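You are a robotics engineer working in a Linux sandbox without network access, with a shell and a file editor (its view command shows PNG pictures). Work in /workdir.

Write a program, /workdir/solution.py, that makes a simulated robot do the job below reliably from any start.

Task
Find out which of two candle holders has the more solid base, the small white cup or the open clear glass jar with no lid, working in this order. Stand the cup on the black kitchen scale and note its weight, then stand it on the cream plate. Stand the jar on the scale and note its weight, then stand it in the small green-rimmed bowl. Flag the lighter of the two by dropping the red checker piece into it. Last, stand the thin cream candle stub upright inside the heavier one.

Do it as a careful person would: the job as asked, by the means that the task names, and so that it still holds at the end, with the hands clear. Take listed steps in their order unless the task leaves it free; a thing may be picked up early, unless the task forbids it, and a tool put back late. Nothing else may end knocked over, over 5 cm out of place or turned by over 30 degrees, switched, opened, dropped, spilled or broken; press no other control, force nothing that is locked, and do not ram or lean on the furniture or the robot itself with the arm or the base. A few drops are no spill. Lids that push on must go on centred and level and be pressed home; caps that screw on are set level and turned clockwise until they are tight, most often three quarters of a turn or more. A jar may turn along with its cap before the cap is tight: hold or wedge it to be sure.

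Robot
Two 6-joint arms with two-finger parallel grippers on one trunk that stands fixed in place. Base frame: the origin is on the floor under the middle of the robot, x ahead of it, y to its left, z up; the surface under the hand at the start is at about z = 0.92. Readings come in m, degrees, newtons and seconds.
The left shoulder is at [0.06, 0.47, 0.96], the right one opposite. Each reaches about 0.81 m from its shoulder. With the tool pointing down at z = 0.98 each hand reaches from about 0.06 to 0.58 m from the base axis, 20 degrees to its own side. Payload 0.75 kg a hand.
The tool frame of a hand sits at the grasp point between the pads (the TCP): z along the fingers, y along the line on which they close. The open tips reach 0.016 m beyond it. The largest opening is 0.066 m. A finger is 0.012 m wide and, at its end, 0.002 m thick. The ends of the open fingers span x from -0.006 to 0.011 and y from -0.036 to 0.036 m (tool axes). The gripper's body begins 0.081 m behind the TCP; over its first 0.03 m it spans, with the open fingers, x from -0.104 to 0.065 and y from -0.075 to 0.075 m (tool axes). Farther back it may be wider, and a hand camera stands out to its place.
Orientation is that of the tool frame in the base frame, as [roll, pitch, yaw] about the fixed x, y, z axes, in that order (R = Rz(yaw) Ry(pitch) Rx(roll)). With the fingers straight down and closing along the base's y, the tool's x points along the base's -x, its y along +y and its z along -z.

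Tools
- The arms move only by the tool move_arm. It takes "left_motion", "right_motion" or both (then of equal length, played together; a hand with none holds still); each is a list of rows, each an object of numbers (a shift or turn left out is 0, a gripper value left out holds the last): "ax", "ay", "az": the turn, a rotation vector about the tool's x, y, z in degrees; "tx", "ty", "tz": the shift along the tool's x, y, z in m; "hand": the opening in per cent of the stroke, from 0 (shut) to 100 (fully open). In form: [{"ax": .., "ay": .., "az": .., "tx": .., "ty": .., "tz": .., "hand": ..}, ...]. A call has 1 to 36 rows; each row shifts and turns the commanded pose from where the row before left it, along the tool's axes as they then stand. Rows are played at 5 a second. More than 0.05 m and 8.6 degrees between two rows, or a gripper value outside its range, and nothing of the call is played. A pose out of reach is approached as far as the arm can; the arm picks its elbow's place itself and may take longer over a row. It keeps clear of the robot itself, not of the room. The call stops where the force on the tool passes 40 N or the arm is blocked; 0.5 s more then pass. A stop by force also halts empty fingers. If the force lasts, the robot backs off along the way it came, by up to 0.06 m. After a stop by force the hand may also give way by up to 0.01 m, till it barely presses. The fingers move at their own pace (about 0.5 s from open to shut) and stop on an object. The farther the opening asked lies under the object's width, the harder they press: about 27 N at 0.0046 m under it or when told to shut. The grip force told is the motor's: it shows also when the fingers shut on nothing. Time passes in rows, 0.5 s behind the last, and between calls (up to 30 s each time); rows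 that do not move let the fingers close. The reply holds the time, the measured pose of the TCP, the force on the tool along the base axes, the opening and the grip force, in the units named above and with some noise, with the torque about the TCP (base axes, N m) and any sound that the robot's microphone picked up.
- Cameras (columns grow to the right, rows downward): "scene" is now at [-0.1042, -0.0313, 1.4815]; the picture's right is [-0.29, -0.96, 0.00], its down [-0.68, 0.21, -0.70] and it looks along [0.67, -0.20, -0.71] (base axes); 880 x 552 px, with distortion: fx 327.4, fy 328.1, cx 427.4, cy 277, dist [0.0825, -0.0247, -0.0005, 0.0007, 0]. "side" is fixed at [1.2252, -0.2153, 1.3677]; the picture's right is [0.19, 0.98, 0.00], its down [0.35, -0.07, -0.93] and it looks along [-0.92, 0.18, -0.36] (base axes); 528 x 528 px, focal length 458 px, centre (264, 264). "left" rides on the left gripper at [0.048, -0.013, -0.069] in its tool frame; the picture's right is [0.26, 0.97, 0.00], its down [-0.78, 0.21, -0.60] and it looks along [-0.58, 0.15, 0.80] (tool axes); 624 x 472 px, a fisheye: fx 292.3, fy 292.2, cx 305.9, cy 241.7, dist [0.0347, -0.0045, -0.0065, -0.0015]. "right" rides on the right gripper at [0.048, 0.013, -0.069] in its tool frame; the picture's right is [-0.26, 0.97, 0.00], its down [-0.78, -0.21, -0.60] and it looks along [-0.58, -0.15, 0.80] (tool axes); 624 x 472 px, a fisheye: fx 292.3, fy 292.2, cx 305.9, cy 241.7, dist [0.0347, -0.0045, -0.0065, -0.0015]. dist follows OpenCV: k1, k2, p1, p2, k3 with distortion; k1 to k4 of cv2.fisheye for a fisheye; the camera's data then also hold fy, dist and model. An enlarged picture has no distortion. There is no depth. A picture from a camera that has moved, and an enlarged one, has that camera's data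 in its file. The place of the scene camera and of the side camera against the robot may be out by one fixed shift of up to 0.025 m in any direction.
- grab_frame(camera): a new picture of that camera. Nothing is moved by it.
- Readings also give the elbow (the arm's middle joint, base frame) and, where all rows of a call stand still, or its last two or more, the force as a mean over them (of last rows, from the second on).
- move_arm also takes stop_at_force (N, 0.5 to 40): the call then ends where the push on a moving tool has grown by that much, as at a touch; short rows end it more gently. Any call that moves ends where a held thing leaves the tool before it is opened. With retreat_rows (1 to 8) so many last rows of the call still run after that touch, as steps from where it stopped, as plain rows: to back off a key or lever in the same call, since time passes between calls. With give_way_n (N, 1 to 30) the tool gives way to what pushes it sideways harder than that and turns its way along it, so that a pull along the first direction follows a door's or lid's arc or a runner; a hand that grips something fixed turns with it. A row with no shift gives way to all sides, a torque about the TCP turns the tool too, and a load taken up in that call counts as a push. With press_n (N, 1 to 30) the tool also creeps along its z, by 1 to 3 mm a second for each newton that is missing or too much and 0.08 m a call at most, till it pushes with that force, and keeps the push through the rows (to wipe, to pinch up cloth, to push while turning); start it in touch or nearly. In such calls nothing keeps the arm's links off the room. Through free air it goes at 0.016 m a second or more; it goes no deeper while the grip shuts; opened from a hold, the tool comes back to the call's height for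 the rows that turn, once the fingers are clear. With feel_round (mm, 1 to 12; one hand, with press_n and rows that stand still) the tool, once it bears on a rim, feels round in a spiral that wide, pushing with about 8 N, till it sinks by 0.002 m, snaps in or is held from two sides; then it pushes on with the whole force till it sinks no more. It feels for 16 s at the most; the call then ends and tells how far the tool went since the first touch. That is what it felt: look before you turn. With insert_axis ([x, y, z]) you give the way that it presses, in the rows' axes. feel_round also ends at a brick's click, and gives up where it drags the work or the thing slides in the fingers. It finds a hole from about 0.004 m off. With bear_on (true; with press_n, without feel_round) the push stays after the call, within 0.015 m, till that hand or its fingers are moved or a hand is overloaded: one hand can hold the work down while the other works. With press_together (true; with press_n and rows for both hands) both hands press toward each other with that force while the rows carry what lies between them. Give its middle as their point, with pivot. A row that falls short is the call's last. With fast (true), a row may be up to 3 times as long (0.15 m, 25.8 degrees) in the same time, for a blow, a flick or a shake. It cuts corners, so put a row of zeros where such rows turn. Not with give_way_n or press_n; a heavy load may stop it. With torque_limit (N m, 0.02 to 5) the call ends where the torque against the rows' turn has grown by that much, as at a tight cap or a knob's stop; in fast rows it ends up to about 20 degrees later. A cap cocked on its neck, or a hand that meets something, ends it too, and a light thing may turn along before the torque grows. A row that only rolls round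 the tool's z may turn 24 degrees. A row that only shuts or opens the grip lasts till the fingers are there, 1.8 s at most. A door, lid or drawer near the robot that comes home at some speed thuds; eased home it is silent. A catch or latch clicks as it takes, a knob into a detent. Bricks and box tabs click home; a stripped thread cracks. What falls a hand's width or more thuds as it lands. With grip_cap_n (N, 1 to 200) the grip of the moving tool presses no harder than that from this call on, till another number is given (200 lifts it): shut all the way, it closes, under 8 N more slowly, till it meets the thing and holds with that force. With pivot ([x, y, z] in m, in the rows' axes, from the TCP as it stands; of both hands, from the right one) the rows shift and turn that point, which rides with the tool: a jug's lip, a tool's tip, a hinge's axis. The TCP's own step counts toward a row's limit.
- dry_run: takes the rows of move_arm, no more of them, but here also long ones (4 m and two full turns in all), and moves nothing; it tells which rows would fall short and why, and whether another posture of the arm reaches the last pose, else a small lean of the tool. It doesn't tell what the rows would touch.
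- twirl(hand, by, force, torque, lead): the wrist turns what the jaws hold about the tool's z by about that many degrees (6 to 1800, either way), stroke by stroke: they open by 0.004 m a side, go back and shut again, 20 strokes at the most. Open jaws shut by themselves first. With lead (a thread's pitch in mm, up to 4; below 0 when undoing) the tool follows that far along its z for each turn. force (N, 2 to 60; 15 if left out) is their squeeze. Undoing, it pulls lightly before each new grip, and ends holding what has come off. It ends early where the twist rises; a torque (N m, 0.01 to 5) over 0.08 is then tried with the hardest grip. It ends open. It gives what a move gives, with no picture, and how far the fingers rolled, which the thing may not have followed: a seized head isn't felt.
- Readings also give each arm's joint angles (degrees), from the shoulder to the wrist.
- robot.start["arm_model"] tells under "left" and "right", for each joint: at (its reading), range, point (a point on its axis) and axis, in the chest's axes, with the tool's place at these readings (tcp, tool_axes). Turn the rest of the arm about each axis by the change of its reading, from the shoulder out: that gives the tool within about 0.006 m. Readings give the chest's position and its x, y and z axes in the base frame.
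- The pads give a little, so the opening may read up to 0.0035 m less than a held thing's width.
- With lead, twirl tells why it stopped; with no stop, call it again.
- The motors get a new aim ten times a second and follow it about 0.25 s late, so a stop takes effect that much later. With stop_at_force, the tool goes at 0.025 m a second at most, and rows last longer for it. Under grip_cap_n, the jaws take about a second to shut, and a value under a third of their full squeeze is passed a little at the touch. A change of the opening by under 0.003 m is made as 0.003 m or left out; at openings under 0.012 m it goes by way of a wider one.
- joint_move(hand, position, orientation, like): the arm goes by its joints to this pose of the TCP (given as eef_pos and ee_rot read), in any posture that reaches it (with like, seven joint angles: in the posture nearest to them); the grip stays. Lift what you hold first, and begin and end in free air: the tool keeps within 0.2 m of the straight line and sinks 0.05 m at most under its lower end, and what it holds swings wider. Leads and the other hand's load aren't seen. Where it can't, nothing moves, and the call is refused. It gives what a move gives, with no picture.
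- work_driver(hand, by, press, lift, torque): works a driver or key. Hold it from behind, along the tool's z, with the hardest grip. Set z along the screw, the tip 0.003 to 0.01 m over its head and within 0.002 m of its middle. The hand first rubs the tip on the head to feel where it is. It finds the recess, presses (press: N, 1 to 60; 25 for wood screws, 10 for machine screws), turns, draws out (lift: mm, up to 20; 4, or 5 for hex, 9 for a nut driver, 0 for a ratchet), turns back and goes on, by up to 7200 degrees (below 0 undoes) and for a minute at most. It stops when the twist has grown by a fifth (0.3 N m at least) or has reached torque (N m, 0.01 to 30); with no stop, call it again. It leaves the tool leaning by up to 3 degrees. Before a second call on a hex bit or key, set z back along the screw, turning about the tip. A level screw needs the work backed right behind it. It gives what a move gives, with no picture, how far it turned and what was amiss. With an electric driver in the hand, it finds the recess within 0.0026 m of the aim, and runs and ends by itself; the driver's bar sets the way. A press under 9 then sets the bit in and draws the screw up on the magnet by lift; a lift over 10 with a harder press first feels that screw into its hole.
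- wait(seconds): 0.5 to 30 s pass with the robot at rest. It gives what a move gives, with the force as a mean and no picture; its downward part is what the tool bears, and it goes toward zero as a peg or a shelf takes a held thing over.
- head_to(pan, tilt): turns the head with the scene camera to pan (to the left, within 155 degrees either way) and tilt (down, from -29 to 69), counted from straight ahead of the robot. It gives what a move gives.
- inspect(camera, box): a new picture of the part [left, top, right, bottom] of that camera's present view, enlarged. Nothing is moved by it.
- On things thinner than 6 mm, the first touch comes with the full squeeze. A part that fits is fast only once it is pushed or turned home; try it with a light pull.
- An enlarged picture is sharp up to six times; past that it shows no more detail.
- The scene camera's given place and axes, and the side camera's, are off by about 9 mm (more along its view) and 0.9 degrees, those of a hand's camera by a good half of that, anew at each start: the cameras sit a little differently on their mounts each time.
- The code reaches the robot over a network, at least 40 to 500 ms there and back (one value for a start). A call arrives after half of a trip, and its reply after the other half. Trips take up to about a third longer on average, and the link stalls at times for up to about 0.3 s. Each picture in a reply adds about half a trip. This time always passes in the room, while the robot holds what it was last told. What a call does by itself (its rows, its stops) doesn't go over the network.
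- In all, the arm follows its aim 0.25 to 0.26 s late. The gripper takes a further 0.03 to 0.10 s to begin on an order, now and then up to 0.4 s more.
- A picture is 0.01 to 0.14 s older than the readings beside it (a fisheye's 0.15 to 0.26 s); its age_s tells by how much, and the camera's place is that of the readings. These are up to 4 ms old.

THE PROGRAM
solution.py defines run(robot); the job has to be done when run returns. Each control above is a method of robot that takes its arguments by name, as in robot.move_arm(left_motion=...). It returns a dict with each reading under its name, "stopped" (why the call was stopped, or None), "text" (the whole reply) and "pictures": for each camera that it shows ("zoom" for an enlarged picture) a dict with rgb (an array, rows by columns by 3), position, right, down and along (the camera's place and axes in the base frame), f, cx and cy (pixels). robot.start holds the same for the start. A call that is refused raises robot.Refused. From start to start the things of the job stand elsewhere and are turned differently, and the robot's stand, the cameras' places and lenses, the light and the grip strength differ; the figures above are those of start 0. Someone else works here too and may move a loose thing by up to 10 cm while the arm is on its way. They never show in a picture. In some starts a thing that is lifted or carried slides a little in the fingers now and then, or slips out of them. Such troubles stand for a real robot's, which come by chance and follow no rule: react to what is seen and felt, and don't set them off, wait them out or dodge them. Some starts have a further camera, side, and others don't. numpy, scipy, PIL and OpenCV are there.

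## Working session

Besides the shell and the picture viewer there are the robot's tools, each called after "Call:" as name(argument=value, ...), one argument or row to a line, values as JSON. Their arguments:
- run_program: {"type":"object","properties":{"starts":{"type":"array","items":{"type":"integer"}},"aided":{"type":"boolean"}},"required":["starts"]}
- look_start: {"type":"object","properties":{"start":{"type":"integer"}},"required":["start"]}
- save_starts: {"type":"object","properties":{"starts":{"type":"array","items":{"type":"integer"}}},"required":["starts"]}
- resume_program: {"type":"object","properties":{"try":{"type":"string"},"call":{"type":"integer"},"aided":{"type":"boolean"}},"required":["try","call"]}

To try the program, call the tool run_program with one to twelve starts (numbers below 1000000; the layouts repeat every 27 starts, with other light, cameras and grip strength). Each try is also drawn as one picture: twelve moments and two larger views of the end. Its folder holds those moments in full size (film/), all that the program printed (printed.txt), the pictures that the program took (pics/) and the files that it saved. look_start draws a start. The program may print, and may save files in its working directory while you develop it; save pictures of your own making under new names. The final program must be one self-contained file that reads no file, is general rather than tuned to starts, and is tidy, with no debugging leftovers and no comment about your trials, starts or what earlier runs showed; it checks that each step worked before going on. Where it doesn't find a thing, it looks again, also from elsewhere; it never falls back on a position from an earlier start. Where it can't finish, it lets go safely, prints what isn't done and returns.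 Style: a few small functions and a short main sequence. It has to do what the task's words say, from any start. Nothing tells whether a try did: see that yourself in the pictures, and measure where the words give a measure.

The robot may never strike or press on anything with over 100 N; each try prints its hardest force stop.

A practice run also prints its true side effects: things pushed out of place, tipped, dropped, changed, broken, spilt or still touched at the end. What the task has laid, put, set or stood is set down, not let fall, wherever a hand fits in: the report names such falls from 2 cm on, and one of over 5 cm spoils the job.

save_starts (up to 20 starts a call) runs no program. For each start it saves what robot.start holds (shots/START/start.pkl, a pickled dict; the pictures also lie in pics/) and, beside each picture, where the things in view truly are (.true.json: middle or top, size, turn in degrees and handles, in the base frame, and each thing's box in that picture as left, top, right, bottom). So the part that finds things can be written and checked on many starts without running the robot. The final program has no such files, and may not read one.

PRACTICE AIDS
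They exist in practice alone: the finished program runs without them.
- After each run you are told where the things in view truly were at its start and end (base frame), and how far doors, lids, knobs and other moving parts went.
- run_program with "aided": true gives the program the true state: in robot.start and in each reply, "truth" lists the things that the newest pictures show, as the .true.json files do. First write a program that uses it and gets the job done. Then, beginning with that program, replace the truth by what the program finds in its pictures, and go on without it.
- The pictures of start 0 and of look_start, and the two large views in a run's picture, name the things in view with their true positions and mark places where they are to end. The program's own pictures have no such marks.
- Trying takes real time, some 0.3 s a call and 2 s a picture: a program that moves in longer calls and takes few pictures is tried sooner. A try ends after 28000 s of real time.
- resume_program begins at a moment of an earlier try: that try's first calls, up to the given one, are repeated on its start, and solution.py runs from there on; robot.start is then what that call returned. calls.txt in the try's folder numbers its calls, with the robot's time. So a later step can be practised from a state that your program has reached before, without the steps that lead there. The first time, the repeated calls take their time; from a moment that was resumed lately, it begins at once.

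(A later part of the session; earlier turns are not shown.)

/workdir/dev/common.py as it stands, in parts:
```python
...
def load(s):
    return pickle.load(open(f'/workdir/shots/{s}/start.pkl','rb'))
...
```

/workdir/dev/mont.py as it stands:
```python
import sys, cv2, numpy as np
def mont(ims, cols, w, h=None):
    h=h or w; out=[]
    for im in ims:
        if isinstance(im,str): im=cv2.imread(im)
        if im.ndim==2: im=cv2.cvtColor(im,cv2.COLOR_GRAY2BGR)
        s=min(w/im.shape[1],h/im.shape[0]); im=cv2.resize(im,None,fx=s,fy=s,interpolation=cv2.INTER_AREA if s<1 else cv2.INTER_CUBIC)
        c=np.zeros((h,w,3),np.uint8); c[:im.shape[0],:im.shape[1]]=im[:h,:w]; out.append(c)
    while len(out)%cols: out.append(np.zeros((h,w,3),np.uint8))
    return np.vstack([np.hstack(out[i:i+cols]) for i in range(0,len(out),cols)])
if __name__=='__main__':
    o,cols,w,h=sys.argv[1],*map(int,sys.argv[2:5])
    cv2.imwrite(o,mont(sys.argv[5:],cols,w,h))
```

Call:
run_program(
  starts=[100,101,102,103,104,105,106,107,108,109,110,111],
)

```text
start 100: the program ran to its end; ended at 505 s after 287 calls; force stops 0; side effects: none; picture: runs/026_start100/film.png
truly, at the start (base frame, m): espresso cup middle [0.572, -0.024, 0.949], turned -1.0 degrees; kitchen scale pan top [0.388, -0.02, 0.938], turned -90.0 degrees; side plate middle [0.436, 0.226, 0.932], turned -2.0 degrees; mason jar middle [0.575, -0.118, 0.964], turned 47.0 degrees; pudding basin middle [0.532, -0.246, 0.943], turned 94.0 degrees; checker middle [0.294, -0.297, 0.924], turned -45.0 degrees; candle stub middle [0.254, 0.253, 0.952], turned 120.0 degrees; egg scale middle [0.42, 0.4, 0.962], turned 0.0 degrees; egg scale pan middle [0.468, 0.4, 0.967], slid to 0.0001 (shut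 0.0, open 0.006); kitchen scale tare button middle [0.284, -0.075, 0.939], slid to -0.0 (shut 0.0, open 0.002)
truly, at the end (base frame, m): espresso cup middle [0.455, 0.228, 0.954], turned 20.0 degrees; kitchen scale pan top [0.388, -0.02, 0.938], turned -90.0 degrees; side plate middle [0.436, 0.226, 0.932], turned -2.0 degrees; mason jar middle [0.532, -0.244, 0.971], turned 29.0 degrees; pudding basin middle [0.532, -0.246, 0.943], turned 94.0 degrees; checker middle [0.53, -0.244, 0.935], turned -56.0 degrees; candle stub middle [0.433, 0.222, 0.963], turned 137.0 degrees; egg scale middle [0.42, 0.4, 0.962], turned 0.0 degrees; egg scale pan middle [0.468, 0.4, 0.967], slid to 0.0001 (shut 0.0, open 0.006); kitchen scale tare button middle [0.284, -0.075, 0.939], slid to -0.0 (shut 0.0, open 0.002)
truly, parts that move: egg scale pan slides from 0 (shut) to 6 (open) mm: 0.1 at the start, 0.1 to 0.1 on the way, 0.1 at the end; kitchen scale tare button slides from 0 (shut) to 2 (open) mm: -0 at the start, -0 to -0 on the way, -0 at the end
The cup weighs 149 g.
Looking again: the left hand has lost its hold.
The jar weighs 132 g.
The cup has the more solid base.

start 101: the program ran to its end; ended at 458 s after 241 calls; force stops 0; side effects: none; picture: runs/026_start101/film.png
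truly, at the start (base frame, m): espresso cup middle [0.599, -0.03, 0.949], turned 0.0 degrees; kitchen scale pan top [0.438, -0.07, 0.938], turned -90.0 degrees; side plate middle [0.527, 0.176, 0.932], turned 178.0 degrees; mason jar middle [0.662, -0.264, 0.964], turned 17.0 degrees; pudding basin middle [0.491, -0.314, 0.943], turned 106.0 degrees; checker middle [0.338, -0.354, 0.924], turned -114.0 degrees; candle stub middle [0.33, 0.068, 0.952], turned 72.0 degrees; kitchen scale tare button middle [0.334, -0.125, 0.939], slid to -0.0 (shut 0.0, open 0.002); egg scale middle [0.47, 0.35, 0.962], turned 0.0 degrees; kitchen scale middle [0.42, -0.07, 0.929], turned -90.0 degrees; egg scale pan middle [0.518, 0.35, 0.967], slid to 0.0001 (shut 0.0, open 0.006)
truly, at the end (base frame, m): espresso cup middle [0.535, 0.182, 0.954], turned 34.0 degrees; kitchen scale pan top [0.438, -0.07, 0.938], turned -90.0 degrees; side plate middle [0.527, 0.176, 0.932], turned 178.0 degrees; mason jar middle [0.492, -0.313, 0.971], turned 19.0 degrees; pudding basin middle [0.491, -0.314, 0.943], turned 107.0 degrees; checker middle [0.492, -0.313, 0.935], turned -117.0 degrees; candle stub middle [0.508, 0.175, 0.963], turned 99.0 degrees; egg scale middle [0.47, 0.35, 0.962], turned 0.0 degrees; egg scale pan middle [0.518, 0.35, 0.967], slid to 0.0001 (shut 0.0, open 0.006); kitchen scale tare button middle [0.334, -0.125, 0.939], slid to -0.0 (shut 0.0, open 0.002)
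truly, parts that move: kitchen scale tare button slides from 0 (shut) to 2 (open) mm: -0 at the start, -0 to -0 on the way, -0 at the end; egg scale pan slides from 0 (shut) to 6 (open) mm: 0.1 at the start, 0.1 to 0.1 on the way, 0.1 at the end
The cup weighs 148 g.
The jar weighs 132 g.
The cup has the more solid base.

start 102: the program ran to its end; ended at 413 s after 244 calls; force stops 0; side effects: none; picture: runs/026_start102/film.png
truly, at the start (base frame, m): espresso cup middle [0.549, 0.02, 0.949], turned 0.0 degrees; kitchen scale pan top [0.388, -0.02, 0.938], turned -90.0 degrees; side plate middle [0.43, 0.221, 0.932], turned 82.0 degrees; mason jar middle [0.564, -0.158, 0.964], turned 45.0 degrees; pudding basin middle [0.474, -0.326, 0.943], turned 90.0 degrees; checker middle [0.319, -0.158, 0.924], turned 54.0 degrees; candle stub middle [0.248, 0.195, 0.952], turned 77.0 degrees; egg scale middle [0.42, 0.4, 0.962], turned 0.0 degrees; egg scale pan middle [0.468, 0.4, 0.967], slid to 0.0001 (shut 0.0, open 0.006); kitchen scale tare button middle [0.284, -0.075, 0.939], slid to -0.0 (shut 0.0, open 0.002)
truly, at the end (base frame, m): espresso cup middle [0.453, 0.224, 0.954], turned 12.0 degrees; kitchen scale pan top [0.388, -0.02, 0.938], turned -90.0 degrees; side plate middle [0.43, 0.221, 0.932], turned 82.0 degrees; mason jar middle [0.474, -0.326, 0.971], turned 32.0 degrees; pudding basin middle [0.474, -0.326, 0.943], turned 91.0 degrees; checker middle [0.474, -0.326, 0.935], turned 23.0 degrees; candle stub middle [0.431, 0.221, 0.963], turned 99.0 degrees; egg scale middle [0.42, 0.4, 0.962], turned 0.0 degrees; egg scale pan middle [0.468, 0.4, 0.967], slid to 0.0001 (shut 0.0, open 0.006)
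truly, parts that move: egg scale pan slides from 0 (shut) to 6 (open) mm: 0.1 at the start, 0.1 to 0.1 on the way, 0.1 at the end; kitchen scale tare button slides from 0 (shut) to 2 (open) mm: -0 at the start, -0 to -0 on the way, -0 at the end
The cup weighs 148 g.
The jar weighs 132 g.
The cup has the more solid base.

start 103: the program ran to its end; ended at 448 s after 283 calls; force stops 0; side effects: none; picture: runs/026_start103/film.png
truly, at the start (base frame, m): espresso cup middle [0.549, 0.02, 0.949], turned 0.0 degrees; kitchen scale pan top [0.388, -0.02, 0.938], turned -90.0 degrees; side plate middle [0.431, 0.218, 0.932], turned -174.0 degrees; mason jar middle [0.541, -0.146, 0.964], turned -144.0 degrees; pudding basin middle [0.433, -0.289, 0.943], turned -80.0 degrees; checker middle [0.316, -0.213, 0.924], turned -116.0 degrees; candle stub middle [0.293, 0.215, 0.952], turned 67.0 degrees; egg scale middle [0.42, 0.4, 0.962], turned 0.0 degrees; egg scale pan middle [0.468, 0.4, 0.967], slid to 0.0001 (shut 0.0, open 0.006)
truly, at the end (base frame, m): espresso cup middle [0.444, 0.217, 0.954], turned 15.0 degrees; kitchen scale pan top [0.388, -0.02, 0.938], turned -90.0 degrees; side plate middle [0.431, 0.218, 0.932], turned -173.0 degrees; mason jar middle [0.434, -0.287, 0.971], turned -153.0 degrees; pudding basin middle [0.433, -0.289, 0.943], turned -80.0 degrees; checker middle [0.435, -0.287, 0.935], turned -134.0 degrees; candle stub middle [0.42, 0.215, 0.963], turned 77.0 degrees; egg scale middle [0.42, 0.4, 0.962], turned 0.0 degrees; egg scale pan middle [0.468, 0.4, 0.967], slid to 0.0001 (shut 0.0, open 0.006)
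truly, parts that move: egg scale pan slides from 0 (shut) to 6 (open) mm: 0.1 at the start, 0.1 to 0.1 on the way, 0.1 at the end; kitchen scale tare button slides from 0 (shut) to 2 (open) mm: -0 at the start, -0 to -0 on the way, -0 at the end
Looking again: the left hand has lost its hold.
The cup weighs 149 g.
The jar weighs 132 g.
The cup has the more solid base.

start 104: the program ran to its end; ended at 308 s after 163 calls; force stops 0; side effects: mason tipped; mason was dropped, not set down; picture: runs/026_start104/film.png
truly, at the start (base frame, m): espresso cup middle [0.599, -0.03, 0.949], turned 0.0 degrees; kitchen scale pan top [0.438, -0.07, 0.938], turned -90.0 degrees; side plate middle [0.471, 0.186, 0.932], turned 100.0 degrees; mason jar middle [0.611, -0.145, 0.964], turned -13.0 degrees; pudding basin middle [0.603, -0.297, 0.943], turned -106.0 degrees; checker middle [0.311, -0.305, 0.924], turned 50.0 degrees; candle stub middle [0.32, 0.124, 0.952], turned -27.0 degrees; kitchen scale tare button middle [0.334, -0.125, 0.939], slid to -0.0 (shut 0.0, open 0.002); egg scale middle [0.47, 0.35, 0.962], turned 0.0 degrees; kitchen scale middle [0.42, -0.07, 0.929], turned -90.0 degrees; egg scale pan middle [0.518, 0.35, 0.967], slid to 0.0001 (shut 0.0, open 0.006)
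truly, at the end (base frame, m): espresso cup middle [0.485, 0.193, 0.954], turned 35.0 degrees; kitchen scale pan top [0.438, -0.07, 0.938], turned -90.0 degrees; side plate middle [0.471, 0.186, 0.932], turned 100.0 degrees; mason jar middle [0.417, -0.249, 0.952], turned -78.0 degrees; pudding basin middle [0.603, -0.297, 0.943], turned -106.0 degrees; checker middle [0.311, -0.305, 0.924], turned 50.0 degrees; candle stub middle [0.32, 0.124, 0.952], turned -27.0 degrees; egg scale middle [0.47, 0.35, 0.962], turned 0.0 degrees; egg scale pan middle [0.518, 0.35, 0.967], slid to 0.0001 (shut 0.0, open 0.006); kitchen scale tare button middle [0.334, -0.125, 0.939], slid to -0.0 (shut 0.0, open 0.002)
truly, parts that move: kitchen scale tare button slides from 0 (shut) to 2 (open) mm: -0 at the start, -0 to -0 on the way, -0 at the end; egg scale pan slides from 0 (shut) to 6 (open) mm: 0.1 at the start, 0.1 to 0.1 on the way, 0.1 at the end; island drawer slides from 0 (shut) to 410 (open) mm: 0 at the start, 0 to 0 on the way, 0 at the end
The cup weighs 148 g.
The jar weighs 132 g.
Looking again: the right hand has lost its hold.
Stopped: cannot find the jar. Not done: weigh the jar and stand it in the bowl; drop the checker into the lighter; stand the candle in the heavier; see that both holders are still in their places.

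start 105: the program ran to its end; ended at 433 s after 255 calls; force stops 0; side effects: none; picture: runs/026_start105/film.png
truly, at the start (base frame, m): espresso cup middle [0.549, 0.02, 0.949], turned 0.0 degrees; kitchen scale pan top [0.388, -0.02, 0.938], turned -90.0 degrees; side plate middle [0.454, 0.221, 0.932], turned -86.0 degrees; mason jar middle [0.611, -0.078, 0.964], turned -79.0 degrees; pudding basin middle [0.554, -0.245, 0.943], turned 148.0 degrees; checker middle [0.308, -0.234, 0.924], turned -157.0 degrees; candle stub middle [0.321, 0.174, 0.952], turned 1.0 degrees; kitchen scale tare button middle [0.284, -0.075, 0.939], slid to -0.0 (shut 0.0, open 0.002); egg scale middle [0.42, 0.4, 0.962], turned 0.0 degrees; egg scale pan middle [0.468, 0.4, 0.967], slid to 0.0001 (shut 0.0, open 0.006); kitchen scale middle [0.37, -0.02, 0.929], turned -90.0 degrees
truly, at the end (base frame, m): espresso cup middle [0.476, 0.225, 0.954], turned 13.0 degrees; kitchen scale pan top [0.388, -0.02, 0.938], turned -90.0 degrees; side plate middle [0.454, 0.221, 0.932], turned -86.0 degrees; mason jar middle [0.553, -0.244, 0.971], turned -80.0 degrees; pudding basin middle [0.554, -0.245, 0.943], turned 148.0 degrees; checker middle [0.552, -0.244, 0.935], turned -178.0 degrees; candle stub middle [0.459, 0.221, 0.963], turned 15.0 degrees; egg scale middle [0.42, 0.4, 0.962], turned 0.0 degrees; egg scale pan middle [0.468, 0.4, 0.967], slid to 0.0001 (shut 0.0, open 0.006)
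truly, parts that move: kitchen scale tare button slides from 0 (shut) to 2 (open) mm: -0 at the start, -0 to -0 on the way, -0 at the end; egg scale pan slides from 0 (shut) to 6 (open) mm: 0.1 at the start, 0.1 to 0.1 on the way, 0.1 at the end; island drawer slides from 0 (shut) to 410 (open) mm: 0 at the start, 0 to 0 on the way, 0 at the end
The cup weighs 148 g.
The jar weighs 132 g.
The cup has the more solid base.

start 106: the program ran to its end; ended at 420 s after 248 calls; force stops 0; side effects: none; picture: runs/026_start106/film.png
truly, at the start (base frame, m): espresso cup middle [0.549, 0.02, 0.949], turned 0.0 degrees; kitchen scale pan top [0.388, -0.02, 0.938], turned -90.0 degrees; side plate middle [0.439, 0.24, 0.932], turned -98.0 degrees; mason jar middle [0.559, -0.115, 0.964], turned 81.0 degrees; pudding basin middle [0.443, -0.249, 0.943], turned -19.0 degrees; checker middle [0.25, -0.149, 0.924], turned 34.0 degrees; candle stub middle [0.272, 0.275, 0.952], turned -35.0 degrees; egg scale middle [0.42, 0.4, 0.962], turned 0.0 degrees; egg scale pan middle [0.468, 0.4, 0.967], slid to 0.0001 (shut 0.0, open 0.006)
truly, at the end (base frame, m): espresso cup middle [0.455, 0.241, 0.954], turned 15.0 degrees; kitchen scale pan top [0.388, -0.02, 0.938], turned -90.0 degrees; side plate middle [0.439, 0.24, 0.932], turned -98.0 degrees; mason jar middle [0.444, -0.246, 0.971], turned 73.0 degrees; pudding basin middle [0.443, -0.249, 0.943], turned -19.0 degrees; checker middle [0.442, -0.247, 0.935], turned 5.0 degrees; candle stub middle [0.43, 0.236, 0.963], turned -26.0 degrees; egg scale middle [0.42, 0.4, 0.962], turned 0.0 degrees; egg scale pan middle [0.468, 0.4, 0.967], slid to 0.0001 (shut 0.0, open 0.006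)
truly, parts that move: egg scale pan slides from 0 (shut) to 6 (open) mm: 0.1 at the start, 0.1 to 0.1 on the way, 0.1 at the end; kitchen scale tare button slides from 0 (shut) to 2 (open) mm: -0 at the start, -0 to -0 on the way, -0 at the end; island drawer slides from 0 (shut) to 410 (open) mm: 0 at the start, 0 to 0 on the way, 0 at the end
The cup weighs 148 g.
The jar weighs 132 g.
The cup has the more solid base.

start 107: the program ran to its end; ended at 512 s after 273 calls; force stops 0; side effects: none; picture: runs/026_start107/film.png
truly, at the start (base frame, m): espresso cup middle [0.587, -0.041, 0.949], turned -178.0 degrees; kitchen scale pan top [0.388, -0.02, 0.938], turned -90.0 degrees; side plate middle [0.432, 0.212, 0.932], turned -173.0 degrees; mason jar middle [0.617, -0.202, 0.964], turned 86.0 degrees; pudding basin middle [0.44, -0.257, 0.943], turned 21.0 degrees; checker middle [0.266, -0.225, 0.924], turned -80.0 degrees; candle stub middle [0.28, 0.16, 0.952], turned 112.0 degrees; egg scale middle [0.42, 0.4, 0.962], turned 0.0 degrees; egg scale pan middle [0.468, 0.4, 0.967], slid to 0.0001 (shut 0.0, open 0.006); kitchen scale tare button middle [0.284, -0.075, 0.939], slid to -0.0 (shut 0.0, open 0.002); kitchen scale middle [0.37, -0.02, 0.929], turned -90.0 degrees
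truly, at the end (base frame, m): espresso cup middle [0.429, 0.19, 0.954], turned -101.0 degrees; kitchen scale pan top [0.388, -0.02, 0.938], turned -90.0 degrees; side plate middle [0.432, 0.212, 0.932], turned -173.0 degrees; mason jar middle [0.441, -0.257, 0.971], turned 90.0 degrees; pudding basin middle [0.44, -0.257, 0.943], turned 21.0 degrees; checker middle [0.442, -0.257, 0.935], turned -98.0 degrees; candle stub middle [0.431, 0.208, 0.963], turned 132.0 degrees; egg scale middle [0.42, 0.4, 0.962], turned 0.0 degrees; egg scale pan middle [0.468, 0.4, 0.967], slid to 0.0001 (shut 0.0, open 0.006)
truly, parts that move: egg scale pan slides from 0 (shut) to 6 (open) mm: 0.1 at the start, 0.1 to 0.1 on the way, 0.1 at the end; kitchen scale tare button slides from 0 (shut) to 2 (open) mm: -0 at the start, -0 to -0 on the way, -0 at the end
The cup weighs 149 g.
The jar weighs 132 g.
Looking again: the right hand has lost its hold.
The cup has the more solid base.

start 108: the program ran to its end; ended at 467 s after 274 calls; force stops 0; side effects: none; picture: runs/026_start108/film.png
truly, at the start (base frame, m): espresso cup middle [0.549, -0.08, 0.949], turned 0.0 degrees; kitchen scale pan top [0.388, -0.12, 0.938], turned -90.0 degrees; side plate middle [0.461, 0.125, 0.932], turned 99.0 degrees; mason jar middle [0.622, -0.167, 0.964], turned 14.0 degrees; pudding basin middle [0.496, -0.347, 0.943], turned 59.0 degrees; checker middle [0.318, -0.41, 0.924], turned -27.0 degrees; candle stub middle [0.306, 0.188, 0.952], turned 101.0 degrees; kitchen scale tare button middle [0.284, -0.175, 0.939], slid to -0.0 (shut 0.0, open 0.002); kitchen scale middle [0.37, -0.12, 0.929], turned -90.0 degrees; egg scale middle [0.42, 0.3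, 0.962], turned 0.0 degrees; egg scale pan middle [0.468, 0.3, 0.967], slid to 0.0001 (shut 0.0, open 0.006)
truly, at the end (base frame, m): espresso cup middle [0.476, 0.134, 0.954], turned 35.0 degrees; kitchen scale pan top [0.388, -0.12, 0.938], turned -90.0 degrees; side plate middle [0.461, 0.125, 0.932], turned 99.0 degrees; mason jar middle [0.496, -0.35, 0.971], turned 101.0 degrees; pudding basin middle [0.496, -0.347, 0.943], turned 59.0 degrees; checker middle [0.496, -0.35, 0.935], turned -25.0 degrees; candle stub middle [0.457, 0.127, 0.963], turned 108.0 degrees; egg scale middle [0.42, 0.3, 0.962], turned 0.0 degrees; egg scale pan middle [0.468, 0.3, 0.967], slid to 0.0001 (shut 0.0, open 0.006); kitchen scale tare button middle [0.284, -0.175, 0.939], slid to -0.0 (shut 0.0, open 0.002); kitchen scale middle [0.37, -0.12, 0.929], turned -90.0 degrees
truly, parts that move: kitchen scale tare button slides from 0 (shut) to 2 (open) mm: -0 at the start, -0 to -0 on the way, -0 at the end; egg scale pan slides from 0 (shut) to 6 (open) mm: 0.1 at the start, 0.1 to 0.1 on the way, 0.1 at the end; island drawer slides from 0 (shut) to 410 (open) mm: 0 at the start, 0 to 0 on the way, 0 at the end
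The cup weighs 148 g.
The jar weighs 132 g.
Looking again: the right hand has lost its hold.
The cup has the more solid base.

start 109: the program ran to its end; ended at 474 s after 240 calls; force stops 0; side effects: none; picture: runs/026_start109/film.png
truly, at the start (base frame, m): espresso cup middle [0.675, -0.097, 0.949], turned 40.0 degrees; kitchen scale pan top [0.438, -0.07, 0.938], turned -90.0 degrees; side plate middle [0.492, 0.182, 0.932], turned -7.0 degrees; mason jar middle [0.637, -0.218, 0.964], turned 127.0 degrees; pudding basin middle [0.527, -0.362, 0.943], turned 110.0 degrees; checker middle [0.311, -0.239, 0.924], turned 92.0 degrees; candle stub middle [0.339, 0.238, 0.952], turned 165.0 degrees; kitchen scale tare button middle [0.334, -0.125, 0.939], slid to -0.0 (shut 0.0, open 0.002); egg scale middle [0.47, 0.35, 0.962], turned 0.0 degrees; kitchen scale middle [0.42, -0.07, 0.929], turned -90.0 degrees; egg scale pan middle [0.518, 0.35, 0.967], slid to 0.0001 (shut 0.0, open 0.006)
truly, at the end (base frame, m): espresso cup middle [0.475, 0.196, 0.954], turned 124.0 degrees; kitchen scale pan top [0.438, -0.07, 0.938], turned -90.0 degrees; side plate middle [0.492, 0.182, 0.932], turned -7.0 degrees; mason jar middle [0.528, -0.362, 0.971], turned 117.0 degrees; pudding basin middle [0.527, -0.362, 0.943], turned 110.0 degrees; checker middle [0.526, -0.361, 0.935], turned 62.0 degrees; candle stub middle [0.48, 0.182, 0.963], turned 170.0 degrees; egg scale middle [0.47, 0.35, 0.962], turned 0.0 degrees; egg scale pan middle [0.518, 0.35, 0.967], slid to 0.0001 (shut 0.0, open 0.006); kitchen scale tare button middle [0.334, -0.125, 0.939], slid to -0.0 (shut 0.0, open 0.002)
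truly, parts that move: kitchen scale tare button slides from 0 (shut) to 2 (open) mm: -0 at the start, -0 to -0 on the way, -0 at the end; egg scale pan slides from 0 (shut) to 6 (open) mm: 0.1 at the start, 0.1 to 0.1 on the way, 0.1 at the end; island drawer slides from 0 (shut) to 410 (open) mm: 0 at the start, 0 to 0 on the way, 0 at the end
The cup weighs 149 g.
The jar weighs 132 g.
The cup has the more solid base.

start 110: the program ran to its end; ended at 427 s after 231 calls; force stops 0; side effects: none; picture: runs/026_start110/film.png
truly, at the start (base frame, m): espresso cup middle [0.599, -0.03, 0.949], turned 0.0 degrees; kitchen scale pan top [0.438, -0.07, 0.938], turned -90.0 degrees; side plate middle [0.45, 0.17, 0.932], turned 100.0 degrees; mason jar middle [0.604, -0.132, 0.964], turned -8.0 degrees; pudding basin middle [0.505, -0.37, 0.943], turned -101.0 degrees; checker middle [0.291, -0.237, 0.924], turned 64.0 degrees; candle stub middle [0.294, 0.109, 0.952], turned -124.0 degrees; kitchen scale tare button middle [0.334, -0.125, 0.939], slid to -0.0 (shut 0.0, open 0.002); egg scale middle [0.47, 0.35, 0.962], turned 0.0 degrees; kitchen scale middle [0.42, -0.07, 0.929], turned -90.0 degrees; egg scale pan middle [0.518, 0.35, 0.967], slid to 0.0001 (shut 0.0, open 0.006)
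truly, at the end (base frame, m): espresso cup middle [0.463, 0.176, 0.954], turned 13.0 degrees; kitchen scale pan top [0.438, -0.07, 0.938], turned -90.0 degrees; side plate middle [0.45, 0.17, 0.932], turned 100.0 degrees; mason jar middle [0.506, -0.37, 0.971], turned -26.0 degrees; pudding basin middle [0.505, -0.37, 0.943], turned -101.0 degrees; checker middle [0.506, -0.37, 0.935], turned 30.0 degrees; candle stub middle [0.441, 0.173, 0.963], turned -107.0 degrees; egg scale middle [0.47, 0.35, 0.962], turned 0.0 degrees; egg scale pan middle [0.518, 0.35, 0.967], slid to 0.0001 (shut 0.0, open 0.006); kitchen scale tare button middle [0.334, -0.125, 0.939], slid to -0.0 (shut 0.0, open 0.002)
truly, parts that move: kitchen scale tare button slides from 0 (shut) to 2 (open) mm: -0 at the start, -0 to -0 on the way, -0 at the end; egg scale pan slides from 0 (shut) to 6 (open) mm: 0.1 at the start, 0.1 to 0.1 on the way, 0.1 at the end
The cup weighs 148 g.
The jar weighs 132 g.
The cup has the more solid base.

start 111: the program ran to its end; ended at 419 s after 239 calls; force stops 0; side effects: none; picture: runs/026_start111/film.png
truly, at the start (base frame, m): espresso cup middle [0.58, -0.063, 0.949], turned -120.0 degrees; kitchen scale pan top [0.388, -0.02, 0.938], turned -90.0 degrees; side plate middle [0.43, 0.2, 0.932], turned -82.0 degrees; mason jar middle [0.564, -0.247, 0.964], turned 78.0 degrees; pudding basin middle [0.38, -0.198, 0.943], turned 26.0 degrees; checker middle [0.293, -0.315, 0.924], turned -150.0 degrees; candle stub middle [0.245, 0.163, 0.952], turned 67.0 degrees; egg scale middle [0.42, 0.4, 0.962], turned 0.0 degrees; egg scale pan middle [0.468, 0.4, 0.967], slid to 0.0001 (shut 0.0, open 0.006); kitchen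 scale tare button middle [0.284, -0.075, 0.939], slid to -0.0 (shut 0.0, open 0.002); kitchen scale middle [0.37, -0.02, 0.929], turned -90.0 degrees
truly, at the end (base frame, m): espresso cup middle [0.425, 0.183, 0.954], turned -93.0 degrees; kitchen scale pan top [0.388, -0.02, 0.938], turned -90.0 degrees; side plate middle [0.43, 0.2, 0.932], turned -82.0 degrees; mason jar middle [0.38, -0.197, 0.971], turned 96.0 degrees; pudding basin middle [0.38, -0.198, 0.943], turned 26.0 degrees; checker middle [0.379, -0.197, 0.935], turned -144.0 degrees; candle stub middle [0.425, 0.205, 0.963], turned 88.0 degrees; egg scale middle [0.42, 0.4, 0.962], turned 0.0 degrees; egg scale pan middle [0.468, 0.4, 0.967], slid to 0.0001 (shut 0.0, open 0.006); kitchen scale tare button middle [0.284, -0.075, 0.939], slid to -0.0 (shut 0.0, open 0.002)
truly, parts that move: egg scale pan slides from 0 (shut) to 6 (open) mm: 0.1 at the start, 0.1 to 0.1 on the way, 0.1 at the end; kitchen scale tare button slides from 0 (shut) to 2 (open) mm: -0 at the start, -0 to -0 on the way, -0 at the end; island drawer slides from 0 (shut) to 410 (open) mm: 0 at the start, 0 to 0 on the way, 0 at the end
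The cup weighs 149 g.
The jar weighs 132 g.
The cup has the more solid base.
```

```bash
cd /workdir
ls runs/026_start104/pics | grep png | tail -9; python3 dev/mont.py view/a.png 2 620 390 $(ls runs/026_start104/pics/*.png | tail -8 | head -4)
```

```text
164_right.png
167_right.png
180_zoom.png
181_zoom.png
183_zoom.png
184_zoom.png
185_zoom.png
188_left.png
192_right.png
```

View /workdir/view/a.png

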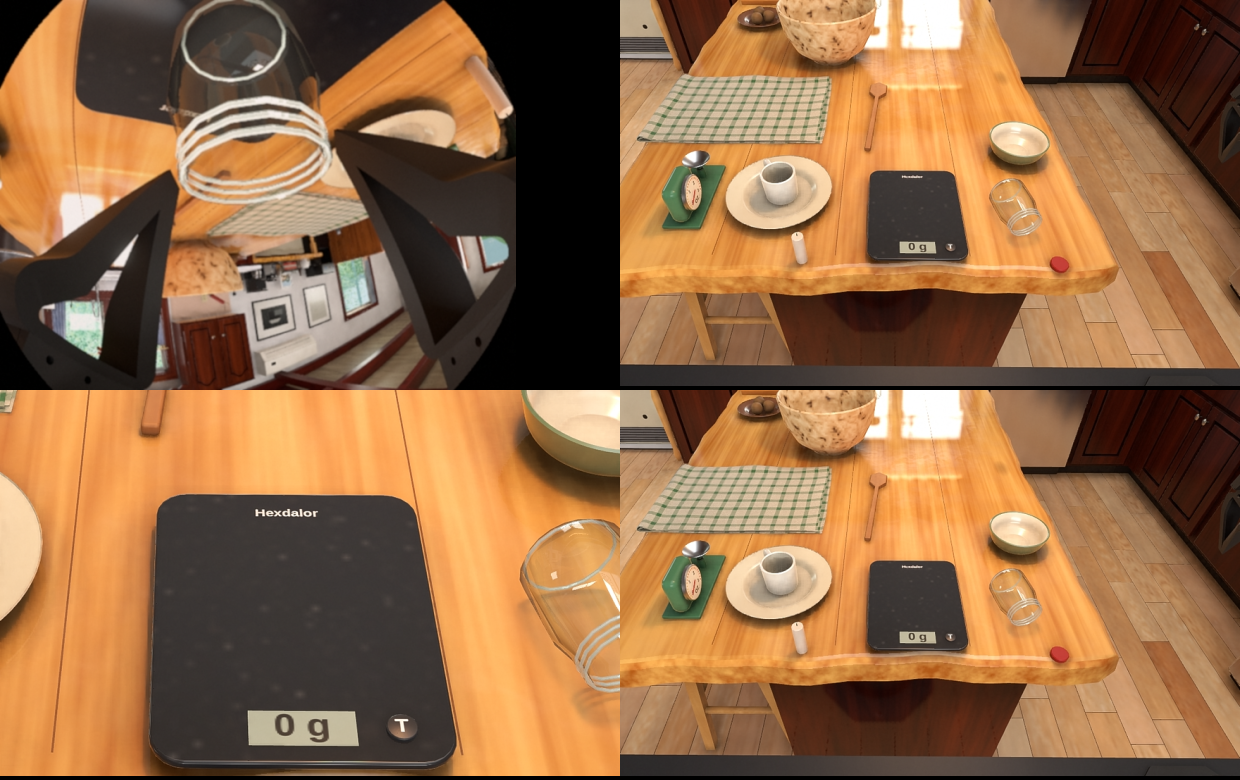

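```bash
cd /workdir; python3 dev/ov.py 025_start30:199,230,242 025_start31:136,139 3 416; python3 - <<'E'
import pickle
L=pickle.load(open('/workdir/runs/025_start30/log.pkl','rb'))
for e in L:
    if 235<=e['n']<=243:
        t=e['truth']['mason jar']
        print(e['n'],'mason jar' in e['fresh'],t.get('centre'),t.get('tilt'),e['read']['right_eef_pos'],e['read']['right_ee_rot'],e['read']['right_grip_width'])
print(t)
E
```

```text
235 True [0.395, -0.198, 0.973] 105 [0.346, -0.1724, 0.9752] [161.6, -52.4, 11.3] 0.0657
236 True [0.396, -0.199, 0.972] 103 [0.3457, -0.1721, 0.9753] [161.6, -52.4, 11.3] 0.0578
237 True [0.375, -0.206, 1.033] 33 [0.3462, -0.1739, 1.0807] [159.7, -52.4, 11.9] 0.0551
238 True [0.376, -0.207, 1.04] 33 [0.3473, -0.1751, 1.0878] [159.6, -52.2, 11.7] 0.0551
239 True [0.376, -0.207, 1.04] 33 [0.3468, -0.1748, 1.0873] [160.6, -53.0, 10.5] 0.0551
240 True [0.417, -0.167, 1.047] 60 [0.3881, -0.1896, 1.0779] [-173.2, 38.3, -132.1] 0.0551
241 True [0.417, -0.167, 1.047] 60 [0.3881, -0.1896, 1.0779] [-173.2, 38.3, -132.1] 0.0551
242 True [0.417, -0.167, 1.046] 60 [0.3881, -0.1896, 1.0779] [-173.2, 38.3, -132.1] 0.0551
243 True [0.42, -0.177, 1.046] 60 [0.3911, -0.2002, 1.0774] [-173.0, 38.4, -132.0] 0.0551
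{'name': 'mason jar', 'centre': [0.42, -0.177, 1.046], 'size': [0.068, 0.065, 0.089], 'yaw': -53.0, 'tilt': 60, 'foot_top_z': [0.986, 1.106]}
```

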